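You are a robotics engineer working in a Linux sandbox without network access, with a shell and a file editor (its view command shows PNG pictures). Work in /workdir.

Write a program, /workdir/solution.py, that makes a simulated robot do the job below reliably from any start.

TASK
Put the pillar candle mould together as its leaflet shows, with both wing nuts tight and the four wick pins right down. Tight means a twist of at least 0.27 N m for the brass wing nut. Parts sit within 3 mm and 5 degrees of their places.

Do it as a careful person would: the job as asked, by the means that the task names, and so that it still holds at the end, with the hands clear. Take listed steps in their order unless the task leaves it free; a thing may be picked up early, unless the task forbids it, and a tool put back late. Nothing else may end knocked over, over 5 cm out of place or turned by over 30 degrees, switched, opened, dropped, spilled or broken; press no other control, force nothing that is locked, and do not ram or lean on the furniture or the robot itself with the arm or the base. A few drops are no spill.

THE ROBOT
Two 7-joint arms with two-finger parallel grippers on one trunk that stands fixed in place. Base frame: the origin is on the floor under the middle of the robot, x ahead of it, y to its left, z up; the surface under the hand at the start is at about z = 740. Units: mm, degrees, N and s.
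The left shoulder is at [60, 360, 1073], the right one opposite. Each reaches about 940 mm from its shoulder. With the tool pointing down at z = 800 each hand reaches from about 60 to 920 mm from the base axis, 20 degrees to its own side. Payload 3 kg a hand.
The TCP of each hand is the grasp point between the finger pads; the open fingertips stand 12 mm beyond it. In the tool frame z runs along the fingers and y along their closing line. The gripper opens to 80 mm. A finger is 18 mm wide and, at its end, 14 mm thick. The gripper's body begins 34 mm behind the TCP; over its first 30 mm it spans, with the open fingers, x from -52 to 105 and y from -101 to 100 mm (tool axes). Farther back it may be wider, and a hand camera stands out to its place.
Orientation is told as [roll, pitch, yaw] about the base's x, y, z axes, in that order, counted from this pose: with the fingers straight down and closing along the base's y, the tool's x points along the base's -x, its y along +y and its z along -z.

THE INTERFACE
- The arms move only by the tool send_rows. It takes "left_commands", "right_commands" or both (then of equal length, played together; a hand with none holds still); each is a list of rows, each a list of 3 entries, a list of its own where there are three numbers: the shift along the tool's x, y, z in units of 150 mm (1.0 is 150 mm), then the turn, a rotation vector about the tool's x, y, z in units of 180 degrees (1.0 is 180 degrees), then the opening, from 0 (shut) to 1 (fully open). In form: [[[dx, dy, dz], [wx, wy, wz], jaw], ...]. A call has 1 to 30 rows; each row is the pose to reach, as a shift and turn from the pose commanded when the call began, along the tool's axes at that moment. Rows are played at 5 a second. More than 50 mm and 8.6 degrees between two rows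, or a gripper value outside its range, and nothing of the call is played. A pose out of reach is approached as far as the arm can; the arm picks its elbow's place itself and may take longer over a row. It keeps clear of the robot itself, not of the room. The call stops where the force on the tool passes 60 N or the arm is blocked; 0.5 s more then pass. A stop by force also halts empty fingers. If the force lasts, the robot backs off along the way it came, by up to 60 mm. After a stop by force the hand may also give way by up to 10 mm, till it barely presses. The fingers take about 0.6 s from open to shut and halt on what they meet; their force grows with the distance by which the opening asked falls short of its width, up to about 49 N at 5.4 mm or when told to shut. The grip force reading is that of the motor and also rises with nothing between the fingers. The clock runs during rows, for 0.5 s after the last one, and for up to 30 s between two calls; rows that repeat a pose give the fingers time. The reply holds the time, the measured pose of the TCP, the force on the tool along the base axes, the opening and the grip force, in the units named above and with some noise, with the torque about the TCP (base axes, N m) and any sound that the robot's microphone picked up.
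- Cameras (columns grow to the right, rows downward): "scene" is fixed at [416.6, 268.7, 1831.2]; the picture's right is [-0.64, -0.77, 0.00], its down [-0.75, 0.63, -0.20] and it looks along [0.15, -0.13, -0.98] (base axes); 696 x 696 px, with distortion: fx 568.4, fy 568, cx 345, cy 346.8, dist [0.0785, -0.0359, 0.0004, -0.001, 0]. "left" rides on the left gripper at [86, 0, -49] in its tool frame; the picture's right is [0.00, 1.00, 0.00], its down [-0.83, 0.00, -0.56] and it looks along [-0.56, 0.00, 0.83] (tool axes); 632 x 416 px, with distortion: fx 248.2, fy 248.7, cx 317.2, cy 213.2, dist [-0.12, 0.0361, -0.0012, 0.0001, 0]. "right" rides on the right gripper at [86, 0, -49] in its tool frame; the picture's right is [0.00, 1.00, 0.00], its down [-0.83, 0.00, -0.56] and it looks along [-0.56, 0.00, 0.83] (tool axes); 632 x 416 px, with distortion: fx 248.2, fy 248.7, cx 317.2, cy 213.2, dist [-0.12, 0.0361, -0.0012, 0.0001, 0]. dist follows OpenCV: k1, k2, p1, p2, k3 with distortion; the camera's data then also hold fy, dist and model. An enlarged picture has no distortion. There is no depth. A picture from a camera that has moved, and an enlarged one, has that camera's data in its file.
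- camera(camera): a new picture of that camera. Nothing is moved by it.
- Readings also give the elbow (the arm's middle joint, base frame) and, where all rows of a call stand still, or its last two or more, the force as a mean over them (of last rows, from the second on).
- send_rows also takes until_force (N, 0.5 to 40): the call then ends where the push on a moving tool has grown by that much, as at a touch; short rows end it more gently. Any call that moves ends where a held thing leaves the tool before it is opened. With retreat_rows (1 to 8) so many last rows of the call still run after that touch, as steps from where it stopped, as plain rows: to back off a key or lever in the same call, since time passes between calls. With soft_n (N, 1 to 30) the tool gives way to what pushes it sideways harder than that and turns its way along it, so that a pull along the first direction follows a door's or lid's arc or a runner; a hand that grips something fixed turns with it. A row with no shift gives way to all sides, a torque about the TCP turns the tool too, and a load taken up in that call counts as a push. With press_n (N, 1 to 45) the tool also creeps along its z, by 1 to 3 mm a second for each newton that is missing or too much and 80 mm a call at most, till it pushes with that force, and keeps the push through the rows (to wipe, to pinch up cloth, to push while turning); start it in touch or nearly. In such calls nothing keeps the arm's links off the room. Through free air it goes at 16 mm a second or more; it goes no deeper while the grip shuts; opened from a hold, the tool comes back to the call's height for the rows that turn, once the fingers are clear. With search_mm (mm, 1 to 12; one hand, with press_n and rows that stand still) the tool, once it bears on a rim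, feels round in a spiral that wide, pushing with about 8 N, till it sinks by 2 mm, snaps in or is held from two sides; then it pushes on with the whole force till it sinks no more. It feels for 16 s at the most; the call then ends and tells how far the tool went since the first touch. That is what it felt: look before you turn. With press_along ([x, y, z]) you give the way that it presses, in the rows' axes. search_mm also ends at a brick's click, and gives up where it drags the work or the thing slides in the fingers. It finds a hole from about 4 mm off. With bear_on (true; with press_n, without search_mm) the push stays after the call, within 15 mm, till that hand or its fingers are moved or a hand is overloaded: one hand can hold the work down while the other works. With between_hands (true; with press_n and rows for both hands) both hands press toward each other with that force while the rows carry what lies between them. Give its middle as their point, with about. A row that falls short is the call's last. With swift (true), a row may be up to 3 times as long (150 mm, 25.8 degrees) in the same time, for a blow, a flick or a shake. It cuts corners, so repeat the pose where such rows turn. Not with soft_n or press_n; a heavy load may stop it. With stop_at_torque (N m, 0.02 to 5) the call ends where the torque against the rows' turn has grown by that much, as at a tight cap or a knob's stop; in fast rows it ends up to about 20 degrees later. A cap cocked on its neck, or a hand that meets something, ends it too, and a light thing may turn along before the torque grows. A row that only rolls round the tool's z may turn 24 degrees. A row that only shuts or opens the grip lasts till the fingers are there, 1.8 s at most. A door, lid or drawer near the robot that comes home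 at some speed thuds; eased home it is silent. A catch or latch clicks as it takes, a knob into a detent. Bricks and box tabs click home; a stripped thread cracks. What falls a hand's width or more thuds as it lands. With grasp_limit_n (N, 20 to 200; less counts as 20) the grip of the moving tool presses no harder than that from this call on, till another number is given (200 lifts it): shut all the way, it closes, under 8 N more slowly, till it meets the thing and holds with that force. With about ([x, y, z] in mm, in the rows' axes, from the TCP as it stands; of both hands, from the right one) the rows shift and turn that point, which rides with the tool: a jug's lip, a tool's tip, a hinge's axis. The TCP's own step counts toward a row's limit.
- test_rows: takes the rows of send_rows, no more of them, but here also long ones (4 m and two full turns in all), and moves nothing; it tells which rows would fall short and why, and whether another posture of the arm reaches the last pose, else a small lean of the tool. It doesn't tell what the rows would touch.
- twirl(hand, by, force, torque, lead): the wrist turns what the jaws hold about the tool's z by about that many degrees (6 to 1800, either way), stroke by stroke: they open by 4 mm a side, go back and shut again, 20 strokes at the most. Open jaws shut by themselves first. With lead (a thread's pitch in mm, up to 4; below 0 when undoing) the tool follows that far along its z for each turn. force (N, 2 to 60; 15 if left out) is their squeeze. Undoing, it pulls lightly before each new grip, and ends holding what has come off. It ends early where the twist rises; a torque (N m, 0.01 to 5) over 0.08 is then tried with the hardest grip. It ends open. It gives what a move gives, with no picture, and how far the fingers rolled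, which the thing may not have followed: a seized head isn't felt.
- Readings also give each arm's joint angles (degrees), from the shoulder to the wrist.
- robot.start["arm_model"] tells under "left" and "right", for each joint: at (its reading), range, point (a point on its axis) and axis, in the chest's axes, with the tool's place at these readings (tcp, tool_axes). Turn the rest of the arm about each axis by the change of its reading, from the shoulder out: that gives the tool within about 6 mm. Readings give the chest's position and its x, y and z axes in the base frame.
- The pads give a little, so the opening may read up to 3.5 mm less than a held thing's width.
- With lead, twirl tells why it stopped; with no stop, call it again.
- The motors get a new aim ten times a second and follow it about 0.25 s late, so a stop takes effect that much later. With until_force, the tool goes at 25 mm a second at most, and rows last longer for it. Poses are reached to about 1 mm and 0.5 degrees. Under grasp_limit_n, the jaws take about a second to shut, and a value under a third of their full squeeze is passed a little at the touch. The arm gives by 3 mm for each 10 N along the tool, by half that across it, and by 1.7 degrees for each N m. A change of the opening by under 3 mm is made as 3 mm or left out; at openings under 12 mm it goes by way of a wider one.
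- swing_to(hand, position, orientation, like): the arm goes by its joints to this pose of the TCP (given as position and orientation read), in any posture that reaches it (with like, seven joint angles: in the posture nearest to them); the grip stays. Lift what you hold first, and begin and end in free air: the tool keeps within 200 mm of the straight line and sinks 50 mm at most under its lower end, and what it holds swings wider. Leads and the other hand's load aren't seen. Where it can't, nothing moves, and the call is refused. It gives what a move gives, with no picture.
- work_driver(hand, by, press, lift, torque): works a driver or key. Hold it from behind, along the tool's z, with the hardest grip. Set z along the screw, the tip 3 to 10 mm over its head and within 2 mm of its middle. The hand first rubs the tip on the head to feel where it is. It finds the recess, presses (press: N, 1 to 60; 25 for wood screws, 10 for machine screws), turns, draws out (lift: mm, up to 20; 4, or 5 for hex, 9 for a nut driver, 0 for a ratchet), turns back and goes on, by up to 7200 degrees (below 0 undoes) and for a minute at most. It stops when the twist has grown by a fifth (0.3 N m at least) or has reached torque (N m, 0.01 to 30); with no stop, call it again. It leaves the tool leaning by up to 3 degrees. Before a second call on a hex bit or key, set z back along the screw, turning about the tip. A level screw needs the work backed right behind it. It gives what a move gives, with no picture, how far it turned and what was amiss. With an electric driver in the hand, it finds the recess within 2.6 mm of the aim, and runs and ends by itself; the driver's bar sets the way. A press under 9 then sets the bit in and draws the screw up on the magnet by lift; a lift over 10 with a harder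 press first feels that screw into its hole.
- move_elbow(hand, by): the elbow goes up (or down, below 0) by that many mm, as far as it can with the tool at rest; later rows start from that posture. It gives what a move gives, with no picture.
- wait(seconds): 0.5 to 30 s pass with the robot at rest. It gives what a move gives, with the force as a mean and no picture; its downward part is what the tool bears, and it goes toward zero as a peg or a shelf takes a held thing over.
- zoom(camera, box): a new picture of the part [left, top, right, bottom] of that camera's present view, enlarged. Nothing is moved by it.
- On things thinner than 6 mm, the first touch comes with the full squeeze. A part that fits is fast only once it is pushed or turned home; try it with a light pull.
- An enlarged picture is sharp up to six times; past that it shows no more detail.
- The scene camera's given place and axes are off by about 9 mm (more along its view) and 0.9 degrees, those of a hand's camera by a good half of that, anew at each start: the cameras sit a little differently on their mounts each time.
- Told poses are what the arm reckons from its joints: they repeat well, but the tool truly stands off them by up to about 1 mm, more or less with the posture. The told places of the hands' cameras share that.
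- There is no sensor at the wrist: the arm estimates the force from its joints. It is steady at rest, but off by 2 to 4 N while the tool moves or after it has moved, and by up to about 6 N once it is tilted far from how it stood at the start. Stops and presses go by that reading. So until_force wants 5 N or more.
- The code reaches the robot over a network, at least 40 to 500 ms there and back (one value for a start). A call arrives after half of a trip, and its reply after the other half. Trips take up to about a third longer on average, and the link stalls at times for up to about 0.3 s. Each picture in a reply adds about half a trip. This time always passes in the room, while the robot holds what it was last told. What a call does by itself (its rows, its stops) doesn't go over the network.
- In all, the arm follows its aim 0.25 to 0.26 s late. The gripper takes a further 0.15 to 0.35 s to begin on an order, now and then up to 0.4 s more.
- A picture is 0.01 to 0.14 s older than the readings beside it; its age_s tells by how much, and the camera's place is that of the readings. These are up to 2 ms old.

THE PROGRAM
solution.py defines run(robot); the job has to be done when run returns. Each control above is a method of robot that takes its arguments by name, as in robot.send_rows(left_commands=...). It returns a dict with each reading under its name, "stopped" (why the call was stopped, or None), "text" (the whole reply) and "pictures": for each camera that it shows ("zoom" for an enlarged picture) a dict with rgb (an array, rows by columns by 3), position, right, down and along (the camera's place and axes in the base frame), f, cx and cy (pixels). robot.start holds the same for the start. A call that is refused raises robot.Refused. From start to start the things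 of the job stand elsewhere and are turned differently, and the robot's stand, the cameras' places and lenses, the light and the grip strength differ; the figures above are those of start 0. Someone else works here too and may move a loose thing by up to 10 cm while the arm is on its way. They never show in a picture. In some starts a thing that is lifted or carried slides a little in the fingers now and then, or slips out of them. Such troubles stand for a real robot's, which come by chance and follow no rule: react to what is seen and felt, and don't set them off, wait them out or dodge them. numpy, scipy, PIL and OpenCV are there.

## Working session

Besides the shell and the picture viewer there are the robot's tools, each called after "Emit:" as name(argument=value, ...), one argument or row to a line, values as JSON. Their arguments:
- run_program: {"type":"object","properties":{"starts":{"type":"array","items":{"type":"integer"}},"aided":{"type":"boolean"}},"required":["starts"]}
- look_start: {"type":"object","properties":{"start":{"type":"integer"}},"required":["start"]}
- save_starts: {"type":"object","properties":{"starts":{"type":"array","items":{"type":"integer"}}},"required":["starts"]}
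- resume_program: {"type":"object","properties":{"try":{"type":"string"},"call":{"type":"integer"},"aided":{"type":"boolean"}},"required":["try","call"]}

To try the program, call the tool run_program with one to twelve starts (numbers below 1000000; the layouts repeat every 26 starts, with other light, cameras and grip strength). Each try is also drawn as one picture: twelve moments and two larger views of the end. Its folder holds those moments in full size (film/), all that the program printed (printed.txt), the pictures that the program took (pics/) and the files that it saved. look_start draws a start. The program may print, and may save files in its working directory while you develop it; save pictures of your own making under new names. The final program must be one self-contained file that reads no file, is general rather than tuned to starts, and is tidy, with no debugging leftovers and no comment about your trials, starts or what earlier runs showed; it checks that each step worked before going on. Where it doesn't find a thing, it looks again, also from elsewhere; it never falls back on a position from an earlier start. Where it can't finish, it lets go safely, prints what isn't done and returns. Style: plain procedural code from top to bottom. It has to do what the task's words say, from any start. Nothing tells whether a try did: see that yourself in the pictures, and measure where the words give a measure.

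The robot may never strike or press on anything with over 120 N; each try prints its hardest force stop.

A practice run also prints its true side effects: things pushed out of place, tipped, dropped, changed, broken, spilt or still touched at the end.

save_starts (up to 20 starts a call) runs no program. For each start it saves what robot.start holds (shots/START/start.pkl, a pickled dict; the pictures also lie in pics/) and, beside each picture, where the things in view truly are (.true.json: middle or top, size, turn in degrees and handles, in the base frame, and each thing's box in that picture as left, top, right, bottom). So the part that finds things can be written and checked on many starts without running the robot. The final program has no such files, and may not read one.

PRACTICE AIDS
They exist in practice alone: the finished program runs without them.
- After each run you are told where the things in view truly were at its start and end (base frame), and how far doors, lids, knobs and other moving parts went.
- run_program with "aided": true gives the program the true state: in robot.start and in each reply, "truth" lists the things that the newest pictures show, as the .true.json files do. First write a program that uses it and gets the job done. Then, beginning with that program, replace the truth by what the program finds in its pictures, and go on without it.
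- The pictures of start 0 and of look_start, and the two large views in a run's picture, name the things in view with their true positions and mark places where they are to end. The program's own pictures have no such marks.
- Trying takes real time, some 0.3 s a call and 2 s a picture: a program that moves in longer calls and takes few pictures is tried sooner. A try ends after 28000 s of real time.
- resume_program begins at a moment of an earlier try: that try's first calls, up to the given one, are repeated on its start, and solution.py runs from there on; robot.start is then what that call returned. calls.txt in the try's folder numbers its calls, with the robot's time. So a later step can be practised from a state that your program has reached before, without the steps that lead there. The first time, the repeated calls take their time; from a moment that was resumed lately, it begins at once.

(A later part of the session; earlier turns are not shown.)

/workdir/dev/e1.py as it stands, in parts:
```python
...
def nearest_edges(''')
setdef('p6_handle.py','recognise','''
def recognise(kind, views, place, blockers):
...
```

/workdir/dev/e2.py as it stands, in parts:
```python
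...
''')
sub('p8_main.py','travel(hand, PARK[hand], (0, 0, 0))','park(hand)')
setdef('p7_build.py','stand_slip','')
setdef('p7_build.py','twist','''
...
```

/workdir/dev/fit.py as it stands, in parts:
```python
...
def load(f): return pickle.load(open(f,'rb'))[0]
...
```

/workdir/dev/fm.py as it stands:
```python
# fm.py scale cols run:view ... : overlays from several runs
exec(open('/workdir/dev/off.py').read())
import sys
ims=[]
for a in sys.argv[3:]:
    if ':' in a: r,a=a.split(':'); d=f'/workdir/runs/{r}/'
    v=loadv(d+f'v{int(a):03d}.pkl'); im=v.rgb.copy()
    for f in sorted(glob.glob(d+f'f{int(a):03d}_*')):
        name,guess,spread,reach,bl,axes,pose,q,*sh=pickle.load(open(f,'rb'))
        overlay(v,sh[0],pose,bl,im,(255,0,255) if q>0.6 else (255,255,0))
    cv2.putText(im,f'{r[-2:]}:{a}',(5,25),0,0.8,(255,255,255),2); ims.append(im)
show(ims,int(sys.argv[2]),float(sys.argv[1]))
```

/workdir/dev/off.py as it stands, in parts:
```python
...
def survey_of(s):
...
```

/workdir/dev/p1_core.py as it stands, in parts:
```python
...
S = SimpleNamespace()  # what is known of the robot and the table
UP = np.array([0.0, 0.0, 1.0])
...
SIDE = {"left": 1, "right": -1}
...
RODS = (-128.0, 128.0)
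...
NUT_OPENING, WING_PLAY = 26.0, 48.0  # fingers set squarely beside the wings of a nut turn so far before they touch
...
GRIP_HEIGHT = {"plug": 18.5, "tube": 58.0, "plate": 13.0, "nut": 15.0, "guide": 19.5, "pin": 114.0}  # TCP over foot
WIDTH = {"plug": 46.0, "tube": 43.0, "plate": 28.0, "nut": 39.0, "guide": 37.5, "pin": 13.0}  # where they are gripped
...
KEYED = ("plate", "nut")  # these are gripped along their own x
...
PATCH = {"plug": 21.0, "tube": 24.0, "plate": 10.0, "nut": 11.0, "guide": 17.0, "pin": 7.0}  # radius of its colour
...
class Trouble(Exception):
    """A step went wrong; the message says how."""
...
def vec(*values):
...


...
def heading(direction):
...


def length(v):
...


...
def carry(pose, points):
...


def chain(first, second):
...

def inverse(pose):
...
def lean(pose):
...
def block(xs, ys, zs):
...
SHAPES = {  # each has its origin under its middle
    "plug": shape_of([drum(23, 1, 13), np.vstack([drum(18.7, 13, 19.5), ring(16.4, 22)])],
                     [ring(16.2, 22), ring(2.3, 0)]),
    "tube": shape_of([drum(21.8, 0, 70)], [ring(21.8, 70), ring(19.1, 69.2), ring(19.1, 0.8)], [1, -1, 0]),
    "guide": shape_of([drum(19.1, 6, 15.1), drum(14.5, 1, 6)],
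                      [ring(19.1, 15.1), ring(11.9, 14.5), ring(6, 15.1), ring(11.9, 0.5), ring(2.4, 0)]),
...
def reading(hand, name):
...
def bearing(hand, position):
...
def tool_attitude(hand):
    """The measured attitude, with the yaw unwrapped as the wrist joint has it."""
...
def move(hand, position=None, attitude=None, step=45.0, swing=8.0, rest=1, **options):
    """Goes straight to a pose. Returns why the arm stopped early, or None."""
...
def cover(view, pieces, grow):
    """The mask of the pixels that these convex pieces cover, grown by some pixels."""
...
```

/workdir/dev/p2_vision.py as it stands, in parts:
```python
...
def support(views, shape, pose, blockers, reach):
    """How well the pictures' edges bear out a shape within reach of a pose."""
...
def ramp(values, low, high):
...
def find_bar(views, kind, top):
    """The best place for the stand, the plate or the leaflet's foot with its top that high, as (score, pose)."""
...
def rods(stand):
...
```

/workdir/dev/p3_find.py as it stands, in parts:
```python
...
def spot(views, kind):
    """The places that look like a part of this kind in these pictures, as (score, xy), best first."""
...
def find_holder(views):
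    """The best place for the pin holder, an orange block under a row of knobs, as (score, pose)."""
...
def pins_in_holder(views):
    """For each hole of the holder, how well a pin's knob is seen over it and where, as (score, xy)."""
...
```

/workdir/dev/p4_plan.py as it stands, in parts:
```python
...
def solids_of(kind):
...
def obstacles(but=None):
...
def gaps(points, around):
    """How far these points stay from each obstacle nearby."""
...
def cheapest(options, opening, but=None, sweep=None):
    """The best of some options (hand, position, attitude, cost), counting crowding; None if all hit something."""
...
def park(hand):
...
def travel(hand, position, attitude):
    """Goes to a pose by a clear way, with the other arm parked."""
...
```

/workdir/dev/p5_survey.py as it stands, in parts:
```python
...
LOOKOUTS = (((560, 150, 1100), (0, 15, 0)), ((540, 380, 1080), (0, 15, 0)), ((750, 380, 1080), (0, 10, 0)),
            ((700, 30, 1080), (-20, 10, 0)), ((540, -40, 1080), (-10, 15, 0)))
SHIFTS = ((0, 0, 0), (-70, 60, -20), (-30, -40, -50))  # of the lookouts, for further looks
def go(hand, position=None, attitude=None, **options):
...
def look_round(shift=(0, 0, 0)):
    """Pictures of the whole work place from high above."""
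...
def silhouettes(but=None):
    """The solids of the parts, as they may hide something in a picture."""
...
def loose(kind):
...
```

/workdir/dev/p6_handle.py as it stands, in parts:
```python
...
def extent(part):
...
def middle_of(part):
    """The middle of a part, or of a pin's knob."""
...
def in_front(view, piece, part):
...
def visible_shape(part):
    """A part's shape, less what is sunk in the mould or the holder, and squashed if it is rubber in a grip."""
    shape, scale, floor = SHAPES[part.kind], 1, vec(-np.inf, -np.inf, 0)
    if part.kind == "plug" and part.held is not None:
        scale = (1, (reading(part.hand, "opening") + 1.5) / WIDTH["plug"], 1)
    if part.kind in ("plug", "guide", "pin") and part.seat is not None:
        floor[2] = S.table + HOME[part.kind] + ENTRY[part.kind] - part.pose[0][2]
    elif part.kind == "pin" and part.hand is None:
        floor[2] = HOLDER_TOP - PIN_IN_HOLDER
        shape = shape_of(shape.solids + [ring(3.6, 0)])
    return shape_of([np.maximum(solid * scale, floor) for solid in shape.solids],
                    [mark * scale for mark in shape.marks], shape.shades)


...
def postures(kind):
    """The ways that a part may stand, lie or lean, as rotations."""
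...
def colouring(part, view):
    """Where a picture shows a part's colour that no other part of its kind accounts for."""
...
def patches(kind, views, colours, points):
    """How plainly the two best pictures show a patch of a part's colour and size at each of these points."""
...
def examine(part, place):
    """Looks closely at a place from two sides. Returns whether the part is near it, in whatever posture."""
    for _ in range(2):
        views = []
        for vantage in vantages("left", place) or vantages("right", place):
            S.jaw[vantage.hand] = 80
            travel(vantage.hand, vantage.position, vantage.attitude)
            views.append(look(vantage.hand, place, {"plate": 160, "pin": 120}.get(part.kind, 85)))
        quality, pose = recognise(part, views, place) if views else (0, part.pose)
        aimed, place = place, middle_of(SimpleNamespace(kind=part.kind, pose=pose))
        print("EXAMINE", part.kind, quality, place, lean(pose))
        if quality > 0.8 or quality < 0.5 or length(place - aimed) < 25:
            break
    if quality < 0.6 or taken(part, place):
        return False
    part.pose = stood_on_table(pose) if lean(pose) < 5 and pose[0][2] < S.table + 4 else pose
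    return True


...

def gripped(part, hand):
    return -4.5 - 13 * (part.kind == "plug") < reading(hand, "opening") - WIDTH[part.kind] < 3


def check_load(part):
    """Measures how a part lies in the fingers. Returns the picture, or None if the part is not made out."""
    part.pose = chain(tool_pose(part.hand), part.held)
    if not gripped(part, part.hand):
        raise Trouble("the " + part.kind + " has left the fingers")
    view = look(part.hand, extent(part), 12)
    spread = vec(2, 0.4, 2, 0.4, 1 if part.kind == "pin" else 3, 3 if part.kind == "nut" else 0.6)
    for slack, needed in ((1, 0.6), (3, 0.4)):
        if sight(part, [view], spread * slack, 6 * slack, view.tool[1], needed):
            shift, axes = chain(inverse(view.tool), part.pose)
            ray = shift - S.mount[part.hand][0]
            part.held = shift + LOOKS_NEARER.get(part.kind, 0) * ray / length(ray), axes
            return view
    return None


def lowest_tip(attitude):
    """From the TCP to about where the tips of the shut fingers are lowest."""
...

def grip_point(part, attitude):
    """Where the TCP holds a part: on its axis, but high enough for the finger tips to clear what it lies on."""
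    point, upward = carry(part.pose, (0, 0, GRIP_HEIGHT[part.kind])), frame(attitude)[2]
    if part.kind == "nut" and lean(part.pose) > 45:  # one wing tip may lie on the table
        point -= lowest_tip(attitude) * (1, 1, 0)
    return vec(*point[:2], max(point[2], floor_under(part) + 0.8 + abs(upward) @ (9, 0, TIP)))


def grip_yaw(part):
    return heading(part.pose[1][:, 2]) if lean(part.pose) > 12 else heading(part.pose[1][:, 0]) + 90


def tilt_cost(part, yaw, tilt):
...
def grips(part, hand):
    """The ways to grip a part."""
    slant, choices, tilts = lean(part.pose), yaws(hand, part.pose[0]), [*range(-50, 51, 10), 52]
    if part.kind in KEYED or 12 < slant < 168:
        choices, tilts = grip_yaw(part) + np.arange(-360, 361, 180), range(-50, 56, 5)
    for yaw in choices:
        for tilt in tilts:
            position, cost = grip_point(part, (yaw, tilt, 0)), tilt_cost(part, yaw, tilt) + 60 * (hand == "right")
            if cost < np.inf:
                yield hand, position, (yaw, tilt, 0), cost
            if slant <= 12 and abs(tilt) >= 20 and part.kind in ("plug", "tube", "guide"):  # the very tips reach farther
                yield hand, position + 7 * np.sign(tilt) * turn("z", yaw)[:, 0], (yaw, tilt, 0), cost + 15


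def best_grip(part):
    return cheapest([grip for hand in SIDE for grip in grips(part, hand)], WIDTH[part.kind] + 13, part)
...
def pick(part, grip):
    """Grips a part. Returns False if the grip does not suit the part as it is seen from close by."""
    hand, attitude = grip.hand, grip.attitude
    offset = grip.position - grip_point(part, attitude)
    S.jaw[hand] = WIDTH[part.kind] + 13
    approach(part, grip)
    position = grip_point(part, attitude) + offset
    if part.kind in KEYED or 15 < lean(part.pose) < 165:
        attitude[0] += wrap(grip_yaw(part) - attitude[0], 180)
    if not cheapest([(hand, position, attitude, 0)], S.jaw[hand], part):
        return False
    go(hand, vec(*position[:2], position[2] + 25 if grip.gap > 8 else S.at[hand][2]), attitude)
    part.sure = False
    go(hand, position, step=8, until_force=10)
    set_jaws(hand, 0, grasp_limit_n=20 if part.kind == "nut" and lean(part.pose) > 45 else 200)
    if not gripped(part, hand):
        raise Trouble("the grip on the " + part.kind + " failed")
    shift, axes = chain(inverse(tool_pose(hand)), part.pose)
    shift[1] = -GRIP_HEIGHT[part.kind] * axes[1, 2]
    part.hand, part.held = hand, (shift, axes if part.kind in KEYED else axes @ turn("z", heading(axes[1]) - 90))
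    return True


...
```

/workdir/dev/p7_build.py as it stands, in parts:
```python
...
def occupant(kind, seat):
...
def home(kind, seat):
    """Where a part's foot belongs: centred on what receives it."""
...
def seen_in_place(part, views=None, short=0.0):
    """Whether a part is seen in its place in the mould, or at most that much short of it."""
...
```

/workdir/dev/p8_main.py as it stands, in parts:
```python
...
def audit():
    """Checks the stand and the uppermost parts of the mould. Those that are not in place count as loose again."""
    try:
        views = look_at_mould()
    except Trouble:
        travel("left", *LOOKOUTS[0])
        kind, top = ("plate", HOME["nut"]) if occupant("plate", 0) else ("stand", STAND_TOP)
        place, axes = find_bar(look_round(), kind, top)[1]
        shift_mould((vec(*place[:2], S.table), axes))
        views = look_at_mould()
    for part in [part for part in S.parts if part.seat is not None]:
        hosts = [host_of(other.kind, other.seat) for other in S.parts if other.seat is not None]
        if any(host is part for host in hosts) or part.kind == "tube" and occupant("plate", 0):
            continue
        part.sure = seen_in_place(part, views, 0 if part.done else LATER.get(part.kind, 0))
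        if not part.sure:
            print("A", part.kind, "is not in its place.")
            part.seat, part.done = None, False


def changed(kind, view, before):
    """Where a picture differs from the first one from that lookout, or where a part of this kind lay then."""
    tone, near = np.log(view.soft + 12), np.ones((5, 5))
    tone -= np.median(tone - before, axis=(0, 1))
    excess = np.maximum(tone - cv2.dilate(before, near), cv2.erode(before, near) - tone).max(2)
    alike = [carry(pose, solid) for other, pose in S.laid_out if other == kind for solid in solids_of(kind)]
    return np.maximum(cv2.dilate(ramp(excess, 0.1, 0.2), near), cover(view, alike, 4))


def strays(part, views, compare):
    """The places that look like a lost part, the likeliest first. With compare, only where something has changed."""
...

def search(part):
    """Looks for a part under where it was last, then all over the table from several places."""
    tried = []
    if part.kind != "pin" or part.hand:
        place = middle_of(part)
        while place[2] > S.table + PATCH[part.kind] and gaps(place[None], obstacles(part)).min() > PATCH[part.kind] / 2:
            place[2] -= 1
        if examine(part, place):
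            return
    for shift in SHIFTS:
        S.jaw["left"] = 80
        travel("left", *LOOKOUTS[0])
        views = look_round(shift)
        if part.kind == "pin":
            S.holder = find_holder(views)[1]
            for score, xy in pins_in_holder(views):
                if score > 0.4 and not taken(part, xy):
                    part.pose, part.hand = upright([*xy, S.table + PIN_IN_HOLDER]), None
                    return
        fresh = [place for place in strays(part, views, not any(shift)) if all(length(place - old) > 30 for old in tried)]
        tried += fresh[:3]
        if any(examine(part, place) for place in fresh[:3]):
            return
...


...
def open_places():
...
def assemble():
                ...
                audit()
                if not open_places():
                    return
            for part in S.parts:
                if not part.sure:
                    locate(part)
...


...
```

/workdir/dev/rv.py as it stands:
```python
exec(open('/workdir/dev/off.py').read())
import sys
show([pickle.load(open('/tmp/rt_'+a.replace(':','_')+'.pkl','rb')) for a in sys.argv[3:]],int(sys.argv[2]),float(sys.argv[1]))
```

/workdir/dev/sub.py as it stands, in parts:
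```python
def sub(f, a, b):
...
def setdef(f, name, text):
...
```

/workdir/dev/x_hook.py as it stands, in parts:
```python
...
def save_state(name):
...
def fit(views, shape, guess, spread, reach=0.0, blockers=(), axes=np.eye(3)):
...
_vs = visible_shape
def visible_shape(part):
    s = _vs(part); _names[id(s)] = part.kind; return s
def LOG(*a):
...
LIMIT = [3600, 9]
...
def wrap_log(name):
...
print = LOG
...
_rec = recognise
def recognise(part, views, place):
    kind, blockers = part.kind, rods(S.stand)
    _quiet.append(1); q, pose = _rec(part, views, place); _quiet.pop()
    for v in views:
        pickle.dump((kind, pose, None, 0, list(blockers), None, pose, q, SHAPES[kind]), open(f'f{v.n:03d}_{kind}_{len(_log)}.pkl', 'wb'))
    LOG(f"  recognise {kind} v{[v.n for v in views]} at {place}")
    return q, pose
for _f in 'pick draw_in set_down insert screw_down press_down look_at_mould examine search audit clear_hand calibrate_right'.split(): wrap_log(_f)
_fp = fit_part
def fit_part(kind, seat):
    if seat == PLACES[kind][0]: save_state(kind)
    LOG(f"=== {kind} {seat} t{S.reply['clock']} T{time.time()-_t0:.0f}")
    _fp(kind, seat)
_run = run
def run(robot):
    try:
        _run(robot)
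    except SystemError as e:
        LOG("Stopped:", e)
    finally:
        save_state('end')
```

View /workdir/dev/m.png

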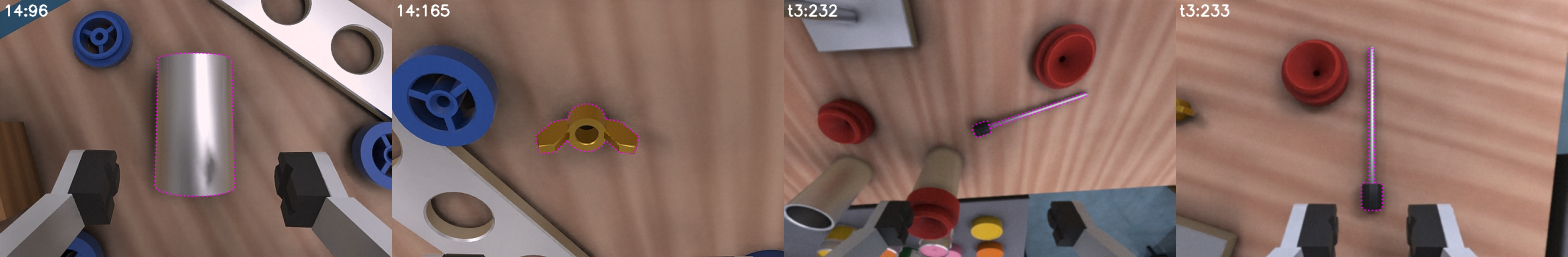

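```bash
cd /workdir/dev; python3 - <<'EOF'
from sub import *
sub('p6_handle.py','''    go(hand, position, step=8, until_force=10)
''','''    if move(hand, position, step=8, until_force=10) and length(S.at[hand] - position) > 2.5:
        raise Trouble("the fingers do not get down to the " + part.kind)
''')
sub('p8_main.py','''def changed(kind, view, before):''','''def overview(shift=(0, 0, 0)):
    S.jaw["left"] = 80
    travel("left", *LOOKOUTS[0])
    return look_round(shift)


def audit_loose_parts():
    """Doubts the loose parts that are no longer seen where they were."""
    views = overview()
    for kind in ("plug", "tube", "nut", "guide"):
        places = [xy for _, xy in spot(views, kind)]
        for part in loose(kind):
            part.sure &= any(length(xy - middle_of(part)[:2]) < 10 for xy in places)
    holder = find_holder(views)[1]
    for pin in loose("pin"):
        pin.sure &= bool(length(holder[0] - S.holder[0]) < 15)


def changed(kind, view, before):''')
sub('p8_main.py','''        S.jaw["left"] = 80
        travel("left", *LOOKOUTS[0])
        views = look_round(shift)
''','''        views = overview(shift)
''')
sub('p8_main.py','''        travel("left", *LOOKOUTS[0])
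        kind, top''','''        kind, top''')
sub('p8_main.py','find_bar(look_round(), kind, top)','find_bar(overview(), kind, top)')
sub('p8_main.py','''                if not open_places():
                    return
''','''                if not open_places():
                    return
                audit_loose_parts()
''')
EOF
cat > /tmp/k.py <<'EOF'
exec(open('/workdir/dev/off.py').read())
new=colour_match
for s in (2,4,7,8,15):
    V=survey_of(s); sc,S.holder=find_holder(V); o=[]
    for f in (new, lambda k,red,blue,bright: ramp(-bright, 0.8, 1.2) * ramp(-abs(red + 0.15), -0.4, -0.25)):
        colour_match=f; o.append([round(a,2) for a,_ in pins_in_holder(V)])
    colour_match=lambda *a:0*a[1]; sc,h=find_holder(V); colour_match=new
    print(s,o,'no knobs',round(sc,2),h[0]-S.holder[0])
EOF
python3 /tmp/k.py; (timeout 500 python3 mc.py 1 30 pin > /tmp/a.txt &  timeout 500 python3 mc.py 2 15 guide tube > /tmp/b.txt; wait); cat /tmp/a.txt /tmp/b.txt | sed 's/  */ /g'
```

```text
2 [[0.65, 0.96, 0.96, 0.97], [0.65, 0.96, 0.97, 0.92]] no knobs 0.62 [0. 0. 0.]
4 [[0.96, 0.66, 0.6, 0.38], [0.93, 0.64, 0.62, 0.55]] no knobs 0.51 [ 4. -4.  0.]
7 [[0.91, 0.77, 0.64, 0.0], [0.96, 0.82, 0.56, 0.0]] no knobs 0.64 [-8.  8.  0.]
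8 [[0.96, 0.94, 0.93, 0.0], [0.98, 0.97, 0.96, 0.0]] no knobs 0.61 [-4.  0.  0.]
15 [[0.0, 0.97, 0.96, 0.96], [0.0, 0.94, 0.97, 0.86]] no knobs 0.56 [4. 0. 0.]
pin 0 8 87 [ 545 -228] [ 371 -123] l45c5 ok 0s
pin 1 5 87 [ 558 -139] [388 -65] NOROOM 1s
pin 2 8 87 [834 -56] [176 150] drag40r r0c102 >87 l45c5 ok 4s
pin 3 4 87 [ 662 -206] [269 33] drag130r l0c25 >87 l45c5 ok 14s
pin 4 15 87 [ 675 -207] [351 46] push40r r10c110 >87 l45c14 ok 3s
pin 5 14 87 [ 822 -239] [418 176] r0c96 >87 l45c5 ok 1s
pin 6 7 87 [ 758 -112] [234 123] r40c126 >87 l45c5 ok 1s
pin 7 12 87 [671 44] [268 -24] l0c30 >87 l45c5 ok 1s
pin 8 5 87 [586 -13] [263 -33] NOROOM 136s
pin 9 11 87 [ 601 -142] [ 328 -107] l-20c39 >87 l45c5 ok 1s
pin 10 4 87 [606 23] [ 53 -64] push130l l25c40 >87 l45c5 ok 8s
pin 11 5 87 [ 649 -116] [369 26] drag200r l45c5 ok 12s
pin 12 6 87 [523 31] [100 -94] push40l l50c8 ok 1s
pin 13 13 87 [ 781 -153] [268 139] push40r r-5c91 >87 l45c5 ok 2s
pin 14 13 87 [ 584 -102] [200 -54] drag40l l45c5 ok 15s
pin 15 10 87 [ 612 -203] [346 -55] push200r r0c85 >87 l45c5 ok 4s
pin 16 6 87 [584 -70] [201 -34] l35c37 ok 0s
pin 17 7 87 [667 -88] [216 31] l-5c30 >87 l45c5 ok 1s
pin 18 6 87 [ 719 -172] [305 101] r-15c99 >87 l45c5 ok 1s
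pin 19 1 87 [ 716 -250] [310 91] r15c103 >87 l45c5 ok 1s
pin 20 5 87 [679 27] [227 61] l5c44 >87 l45c5 ok 1s
pin 21 1 87 [ 609 -204] [272 -19] drag80l l0c31 >87 l45c5 ok 7s
pin 22 5 87 [579 90] [160 -36] drag130l l0c25 >87 l45c5 ok 18s
pin 23 14 87 [812 -62] [243 156] r-10c112 >87 l45c5 ok 1s
pin 24 1 87 [ 565 -207] [278 -63] l-20c42 >87 l45c5 ok 1s
pin 25 6 87 [ 615 -106] [237 -3] l-5c29 >87 l45c5 ok 1s
pin 26 11 87 [804 121] [ 77 110] drag80l l0c49 >87 l45c5 ok 8s
pin 27 9 87 [686 -67] [212 59] l-10c29 >87 l45c5 ok 1s
pin 28 2 87 [742 -97] [281 94] drag40l l0c35 >87 l45c5 ok 3s
pin 29 14 87 [685 -51] [239 28] push130r l0c25 >87 l45c5 ok 4s
guide 0 14 90 [627 -65] [257 -29] l-20c7 >15 l0c0 ok 1s
guide 1 5 90 [522 297] [-48 -85] push80r l15c22 >45 l0c0 ok 4s
guide 2 11 90 [ 890 -147] [348 182] drag40r r-15c104 >85 l-25c5 >10 l0c0 ok 4s
guide 3 9 90 [ 773 -266] [396 174] drag40r r-10c68 >25 l0c0 ok 3s
guide 4 7 90 [571 38] [ 95 -72] drag80l l-30c5 >5 l0c0 ok 11s
guide 5 8 90 [606 -42] [181 -78] push40l l-30c20 >5 l0c0 ok 4s
guide 6 1 90 [ 810 -284] [336 187] drag40r r-5c69 >30 l0c0 ok 3s
guide 7 8 180 [473 18] [ 133 -215] l52c0 >93 l-25c5 >10 l0c0 ok 2s
guide 8 13 180 [421 -98] [ 182 -216] l-30c0 >90 l-25c5 >10 l0c0 ok 2s
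guide 9 9 180 [595 -34] [192 -36] l-30c17 >90 l-20c6 >15 l0c0 ok 2s
guide 10 9 180 [537 6] [161 -99] l-30c0 >90 l-20c6 >15 l0c0 ok 2s
guide 11 3 180 [574 65] [126 -96] l-30c0 >90 l-20c6 >15 l0c0 ok 2s
guide 12 4 180 [ 791 -149] [188 149] r-30c70 >90 l-30c5 >5 l0c0 ok 2s
guide 13 8 180 [546 -29] [ 173 -138] l-30c0 >90 l-20c6 >15 l0c0 ok 2s
guide 14 9 90 [453 -79] [ 257 -169] l-30c5 >5 l0c0 ok 1s
tube 0 15 90 [784 448] [-307 136] l0c32 >85 l45c5 >0 l0c0 ok 2s
tube 1 1 90 [609 285] [-216 -57] l45c5 >0 l0c0 ok 1s
tube 2 4 90 [645 391] [-315 -95] l35c11 >5 l0c0 ok 1s
tube 3 9 90 [677 442] [-291 -22] l0c33 >85 l45c5 >0 l0c0 ok 2s
tube 4 12 90 [739 565] [-231 141] l-30c5 >0 l0c0 ok 1s
tube 5 6 90 [423 282] [-152 -193] l35c6 >5 l0c0 ok 1s
tube 6 10 90 [786 476] [-334 118] push40l l-25c24 >0 l0c0 ok 2s
tube 7 12 90 [338 347] [ -92 -294] l25c28 >85 l45c5 >0 l0c0 ok 2s
tube 8 4 90 [636 176] [-102 -63] drag80l l40c9 >0 l0c0 ok 5s
tube 9 10 90 [516 284] [-141 -152] l35c7 >5 l0c0 ok 1s
tube 10 9 90 [790 333] [-199 106] l-20c28 >85 l45c5 >0 l0c0 ok 2s
tube 11 6 90 [778 301] [-168 163] drag40l l35c21 >5 l0c0 ok 2s
tube 12 12 90 [596 667] [-358 19] l5c26 >85 l40c12 >0 l0c0 ok 2s
tube 13 13 90 [434 343] [-256 -164] l45c5 >0 l0c0 ok 1s
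tube 14 4 90 [427 335] [-220 -299] l0c25 >85 l45c5 >0 l0c0 ok 2s
```

```bash
cd /workdir/dev; python3 - <<'EOF'
from sub import *
sub('p6_handle.py','''    elif part.kind == "pin" and part.hand is None:
''','''    elif part.kind == "pin" and part.held is None and in_holder(part.pose):
''')
sub('p6_handle.py','''def visible_shape(part):''','''def in_holder(pose):
    return lean(pose) < 6 and (abs(carry(inverse(S.holder), pose[0])) < (90, 27, 20)).all()


def supposed(kind, pose):
    return SimpleNamespace(kind=kind, pose=pose, held=None, seat=None)


def visible_shape(part):''')
setdef('p6_handle.py','recognise','''
def recognise(part, views, place):
    """The pose of a part near a place that explains the pictures best, as (quality, pose)."""
    kind, blockers, reach = part.kind, rods(S.stand), 6 if part.kind == "pin" else 12
    colours = [colouring(part, view) for view in views]
    points = block(place[0] + np.arange(-90, 91, 3), place[1] + np.arange(-90, 91, 3), S.table + np.arange(5, 150, 3))
    patch = points[(patches(kind, views, colours, points) * (1 - length(points - place) / 400)).argmax()]
    guesses, found = [], []
    for axes in postures(kind):
        trial = supposed(kind, (np.zeros(3), axes))
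        for middle in {"plate": [place], "tube": [place, patch]}.get(kind, [patch]):
            x, y, z = middle - middle_of(trial)
            guesses.append((vec(x, y, max(z, S.table - extent(trial)[:, 2].min())), axes))
    guesses.sort(key=lambda pose: -support(views, SHAPES[kind], pose, blockers, reach))
    for guess in guesses[:10]:
        trial = supposed(kind, guess)
        screens = [piece for piece in silhouettes(part) if any(in_front(view, piece, trial) for view in views)]
        pose, quality, _ = fit(views, visible_shape(trial), guess, (8, 8, 8, 12, 12, 12), reach, blockers + screens)
        solids = [carry(pose, solid) for solid in solids_of(kind)]
        if kind not in ("tube", "plate"):
            inside = [colour[cover(view, solids[:1], 0)] for view, colour in zip(views, colours)]
            quality *= ramp(min(pixels.sum() / max(len(pixels), 1) for pixels in inside), 0.05, 0.25)
        found.append((quality - max(S.table - 1.5 - np.vstack(solids)[:, 2].min(), 0) / 20, pose))
    return max(found, key=lambda entry: entry[0])
''')
sub('p6_handle.py','middle_of(SimpleNamespace(kind=part.kind, pose=pose))','middle_of(supposed(part.kind, pose))')
sub('p6_handle.py','if lean(pose) < 5 and pose[0][2] < S.table + 4 else pose','if lean(pose) < 5 and pose[0][2] < S.table + 4 and part.kind != "pin" else pose')
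setdef('p6_handle.py','gripped','''
def gripped(part, hand):
    """Whether the opening suits the part. Rubber squashes, and a pin may be held by its shaft."""
    return -{"plug": 17.5, "pin": 12.2}.get(part.kind, 4.5) < reading(hand, "opening") - WIDTH[part.kind] < 3
''')
sub('p6_handle.py','def grip_point(part, attitude):','def grip_point(part, attitude, lower=0):')
sub('p6_handle.py','(0, 0, GRIP_HEIGHT[part.kind])), frame','(0, 0, GRIP_HEIGHT[part.kind] - lower)), frame')
setdef('p6_handle.py','grip_yaw','''
def grip_yaw(part):
    return heading(part.pose[1][:, 0]) + 90 if part.kind in KEYED else heading(part.pose[1][:, 2])
''')
sub('p6_handle.py','''(yaw, tilt, 0), cost + 15
''','''(yaw, tilt, 0), cost + 15
            for lower in (35, 60, 85, 105) if part.kind == "pin" and slant > 45 else ():
                yield hand, grip_point(part, (yaw, tilt, 0), lower), (yaw, tilt, 0), abs(tilt) / 10 + 40 + 60 * (hand == "right")
''')
sub('p7_build.py','''        return None
    return cheapest([(hand, *way, 0) for way in ways], WIDTH[kind] + 11)''','''        return None
    if kind == "pin" and length(part.held[0]) < 95:  # held by its shaft
        return None
    return cheapest([(hand, *way, 0) for way in ways], WIDTH[kind] + 11)''')
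sub('p8_main.py','''    for pin in loose("pin"):
        pin.sure &= bool(length(holder[0] - S.holder[0]) < 15)
''','''    if length(holder[0] - S.holder[0]) > 15:
        for pin in [pin for pin in loose("pin") if in_holder(pin.pose)]:
            pin.pose, pin.sure = chain(holder, chain(inverse(S.holder), pin.pose)), False
        S.holder = holder
''')
setdef('p8_main.py','search','''
def search(part):
    """Looks for a part under where it was last, then all over the table from several places."""
    place, tried = middle_of(part), []
    if not in_holder(part.pose):
        around, radius = obstacles(part), PATCH[part.kind]
        while place[2] > S.table + radius and gaps(place[None], around).min() > radius / 2:
            place[2] -= 1
    if examine(part, place):
        return
    for shift in SHIFTS:
        places = strays(part, overview(shift), not any(shift))
        fresh = [place for place in places if all(length(place - old) > 30 for old in tried)][:3]
        tried += fresh
        if any(examine(part, place) for place in fresh):
            return
    raise Trouble("a " + part.kind + " is nowhere to be seen")
''')
EOF
cat > x_run.py <<'EOF'


_tn = tighten_nuts
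def tighten_nuts():
    save_state('snug')
    if _drops: S.tight = True
    else: _tn()
for _f in 'unwind audit_loose_parts'.split(): wrap_log(_f)
LIMIT[:] = 4200, 9
def start_no(robot):
    for s in range(16):
        if length(vec(*pickle.load(open(f'/workdir/shots/{s}/start.pkl', 'rb'))['left_position']) - robot.start['left_position']) < 1: return s
_drops, _due = {}, {}
_pk = pick
def pick(part, grip):
    _due.clear(); r = _pk(part, grip)
    if r and _drops.get(part.kind, 0) > 0 and lean(part.pose) < 10 and _rng.uniform() < 0.6:
        _drops[part.kind] -= 1; _due.update(part=part, t=S.reply['clock'] + _rng.uniform(0.8, 4.5))
    return r
_send2 = send
def send(hand, rows, **o):
    if _due and _due['part'].held is not None and _due['part'].hand == hand:
        k = max(int((_due['t'] - S.reply['clock']) * 5), 0)
        if k < len(rows):
            LOG('DROP', _due['part'].kind, k, len(rows)); rows = rows[:k] + [[*r[:2], (WIDTH[_due['part'].kind] + 10) / 80] for r in rows[k:] + rows[-1:] * 2]; _due.clear()
    return _send2(hand, rows, **o)
def aftercheck():
    for hand in SIDE:
        nut = occupant('nut', -RODS[-1] * SIDE[hand]); place = home('nut', nut.seat); was = heading(nut.pose[1][:, 0])
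        nut.hand, S.jaw[hand] = hand, NUT_OPENING; end = bearing(hand, place) - (150 if hand == "left" else 75)
        travel(hand, place + 60 * UP, (end, 0, 0))
        LOG('AFTER seen', seen_in_place(nut, None, 8.5), nut.pose[0] - place, was, heading(nut.pose[1][:, 0]))
        touch = end + 40 + (heading(nut.pose[1][:, 0]) - WING_PLAY - end - 40) % 180
        go(hand, None, (touch + 20, 0, 0), swing=23); go(hand, place + 24 * UP, step=5, until_force=10); go(hand, None, (touch + 7, 0, 0))
        out, t0 = [], reading(hand, 'torque')[2]
        for i in range(14):
            move(hand, None, (S.att[hand][0] - 1.5, 0, 0), rest=0); t = reading(hand, 'torque')[2] - t0
            out.append(f"{tool_attitude(hand)[0] - touch:.0f}:{t:.2f}")
            if t > 0.35: break
        move(hand, None, (touch + 10, 0, 0)); move(hand, None, (touch + 10, 0, 0)); go(hand, place + 60 * UP); go(hand, None, (end, 0, 0))
        LOG('AFTER', ' '.join(out), seen_in_place(nut, None, 8.5), heading(nut.pose[1][:, 0])); park(hand)
_full = run
def run(robot):
    global _rng
    s = start_no(robot); _rng = np.random.default_rng(s + SEED)
    if s in DROPS: _drops.update(plug=1, tube=2, nut=1, guide=1, pin=2, plate=int(s % 3 == 0)); LIMIT[1] = 22
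    _full(robot)
    if AFTER and not _drops and S.tight:
        try: aftercheck()
        except (SystemError, Trouble) as e: LOG("AFTER stopped:", e)
SEED, AFTER = 100, True
DROPS = (1, 3, 5, 6, 10, 12, 13, 14)
EOF
./mk.sh x_hook.py x_run.py; (timeout 400 python3 mc.py 1 30 pin > /tmp/a.txt & python3 rt.py 042 11:pin 10:pin 5:pin:guide 14:tube > /tmp/b.txt; wait); cut -d']' -f3 /tmp/a.txt | tr '\n' ';'; cat /tmp/b.txt
```

```text
 l45c5 ok 0s; l50c49 >87 l45c6 ok 1s; drag40r r0c102 >87 l45c5 ok 6s; l-10c41 >87 l45c5 ok 1s; r5c115 >87 l45c14 ok 1s; r0c96 >87 l45c5 ok 1s; l-10c42 >87 l45c5 ok 1s; l0c30 >87 l45c5 ok 1s; l-5c41 >87 l45c19 ok 1s; l-20c39 >87 l45c5 ok 1s; push80l l-30c54 >87 l45c5 ok 13s; l-10c61 >87 l45c5 ok 1s; push40l l50c8 ok 4s; r20c103 >87 l45c5 ok 1s; drag40l l45c5 ok 19s; l45c58 >87 l45c5 ok 1s; l35c37 ok 0s; l-5c30 >87 l45c5 ok 1s; r-15c99 >87 l45c5 ok 1s; r15c103 >87 l45c5 ok 1s; l5c44 >87 l45c5 ok 1s; drag80l l0c31 >87 l45c5 ok 10s; l10c47 >87 l45c5 ok 1s; r-10c112 >87 l45c5 ok 1s; l-20c42 >87 l45c5 ok 1s; l-5c29 >87 l45c5 ok 1s; drag80l l0c49 >87 l45c5 ok 11s; l-10c29 >87 l45c5 ok 1s; r0c125 >87 l45c5 ok 1s; l0c41 >87 l45c5 ok 1s;11:115 pin 0.59>0.20 l64 z2; 11:122 pin 0.31>0.52 l101 z79; 11:124 pin 0.29>0.53 l51 z16; 11:131 pin 0.46>0.91 l63 z0; 11:133 pin 0.51>0.92 l64 z3; 11:135 pin 0.43>0.99 l61 z-2; 11:148 pin 0.28>0.21 l112 z77; 11:174 pin 0.36>0.96 l67 z2; (5s)
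10:50 pin 0.50>0.00 l40 z46; 10:57 pin 0.67>0.68 l79 z0; 10:62 pin 0.68>0.90 l88 z1; 10:65 pin 0.88>0.95 l88 z0; (4s)
5:26 pin 0.58>0.70 l80 z5; 5:33 pin 0.46>0.00 l54 z61; 5:35 pin 0.71>0.44 l104 z38; 5:38 pin 0.21>0.45 l90 z-6; 5:47 pin 0.54>0.36 l103 z59; 5:67 pin 0.19>0.06 l92 z124; 5:70 guide 0.93>0.95 l0 z2; 5:80 guide 0.63>0.84 l179 z-0; (3s)
14:77 tube 0.97>0.97 l0 z1; 14:83 tube 0.09>0.24 l92 z86; 14:90 tube 0.84>0.93 l89 z-0; 14:94 tube 0.76>0.85 l90 z0; 14:106 tube 0.23>0.31 l90 z-5; 14:113 tube 0.56>0.86 l90 z-1; 14:115 tube 0.32>0.32 l98 z24; 14:117 tube 0.19>0.35 l90 z14; 14:119 tube 0.45>0.34 l81 z11; (5s)
```

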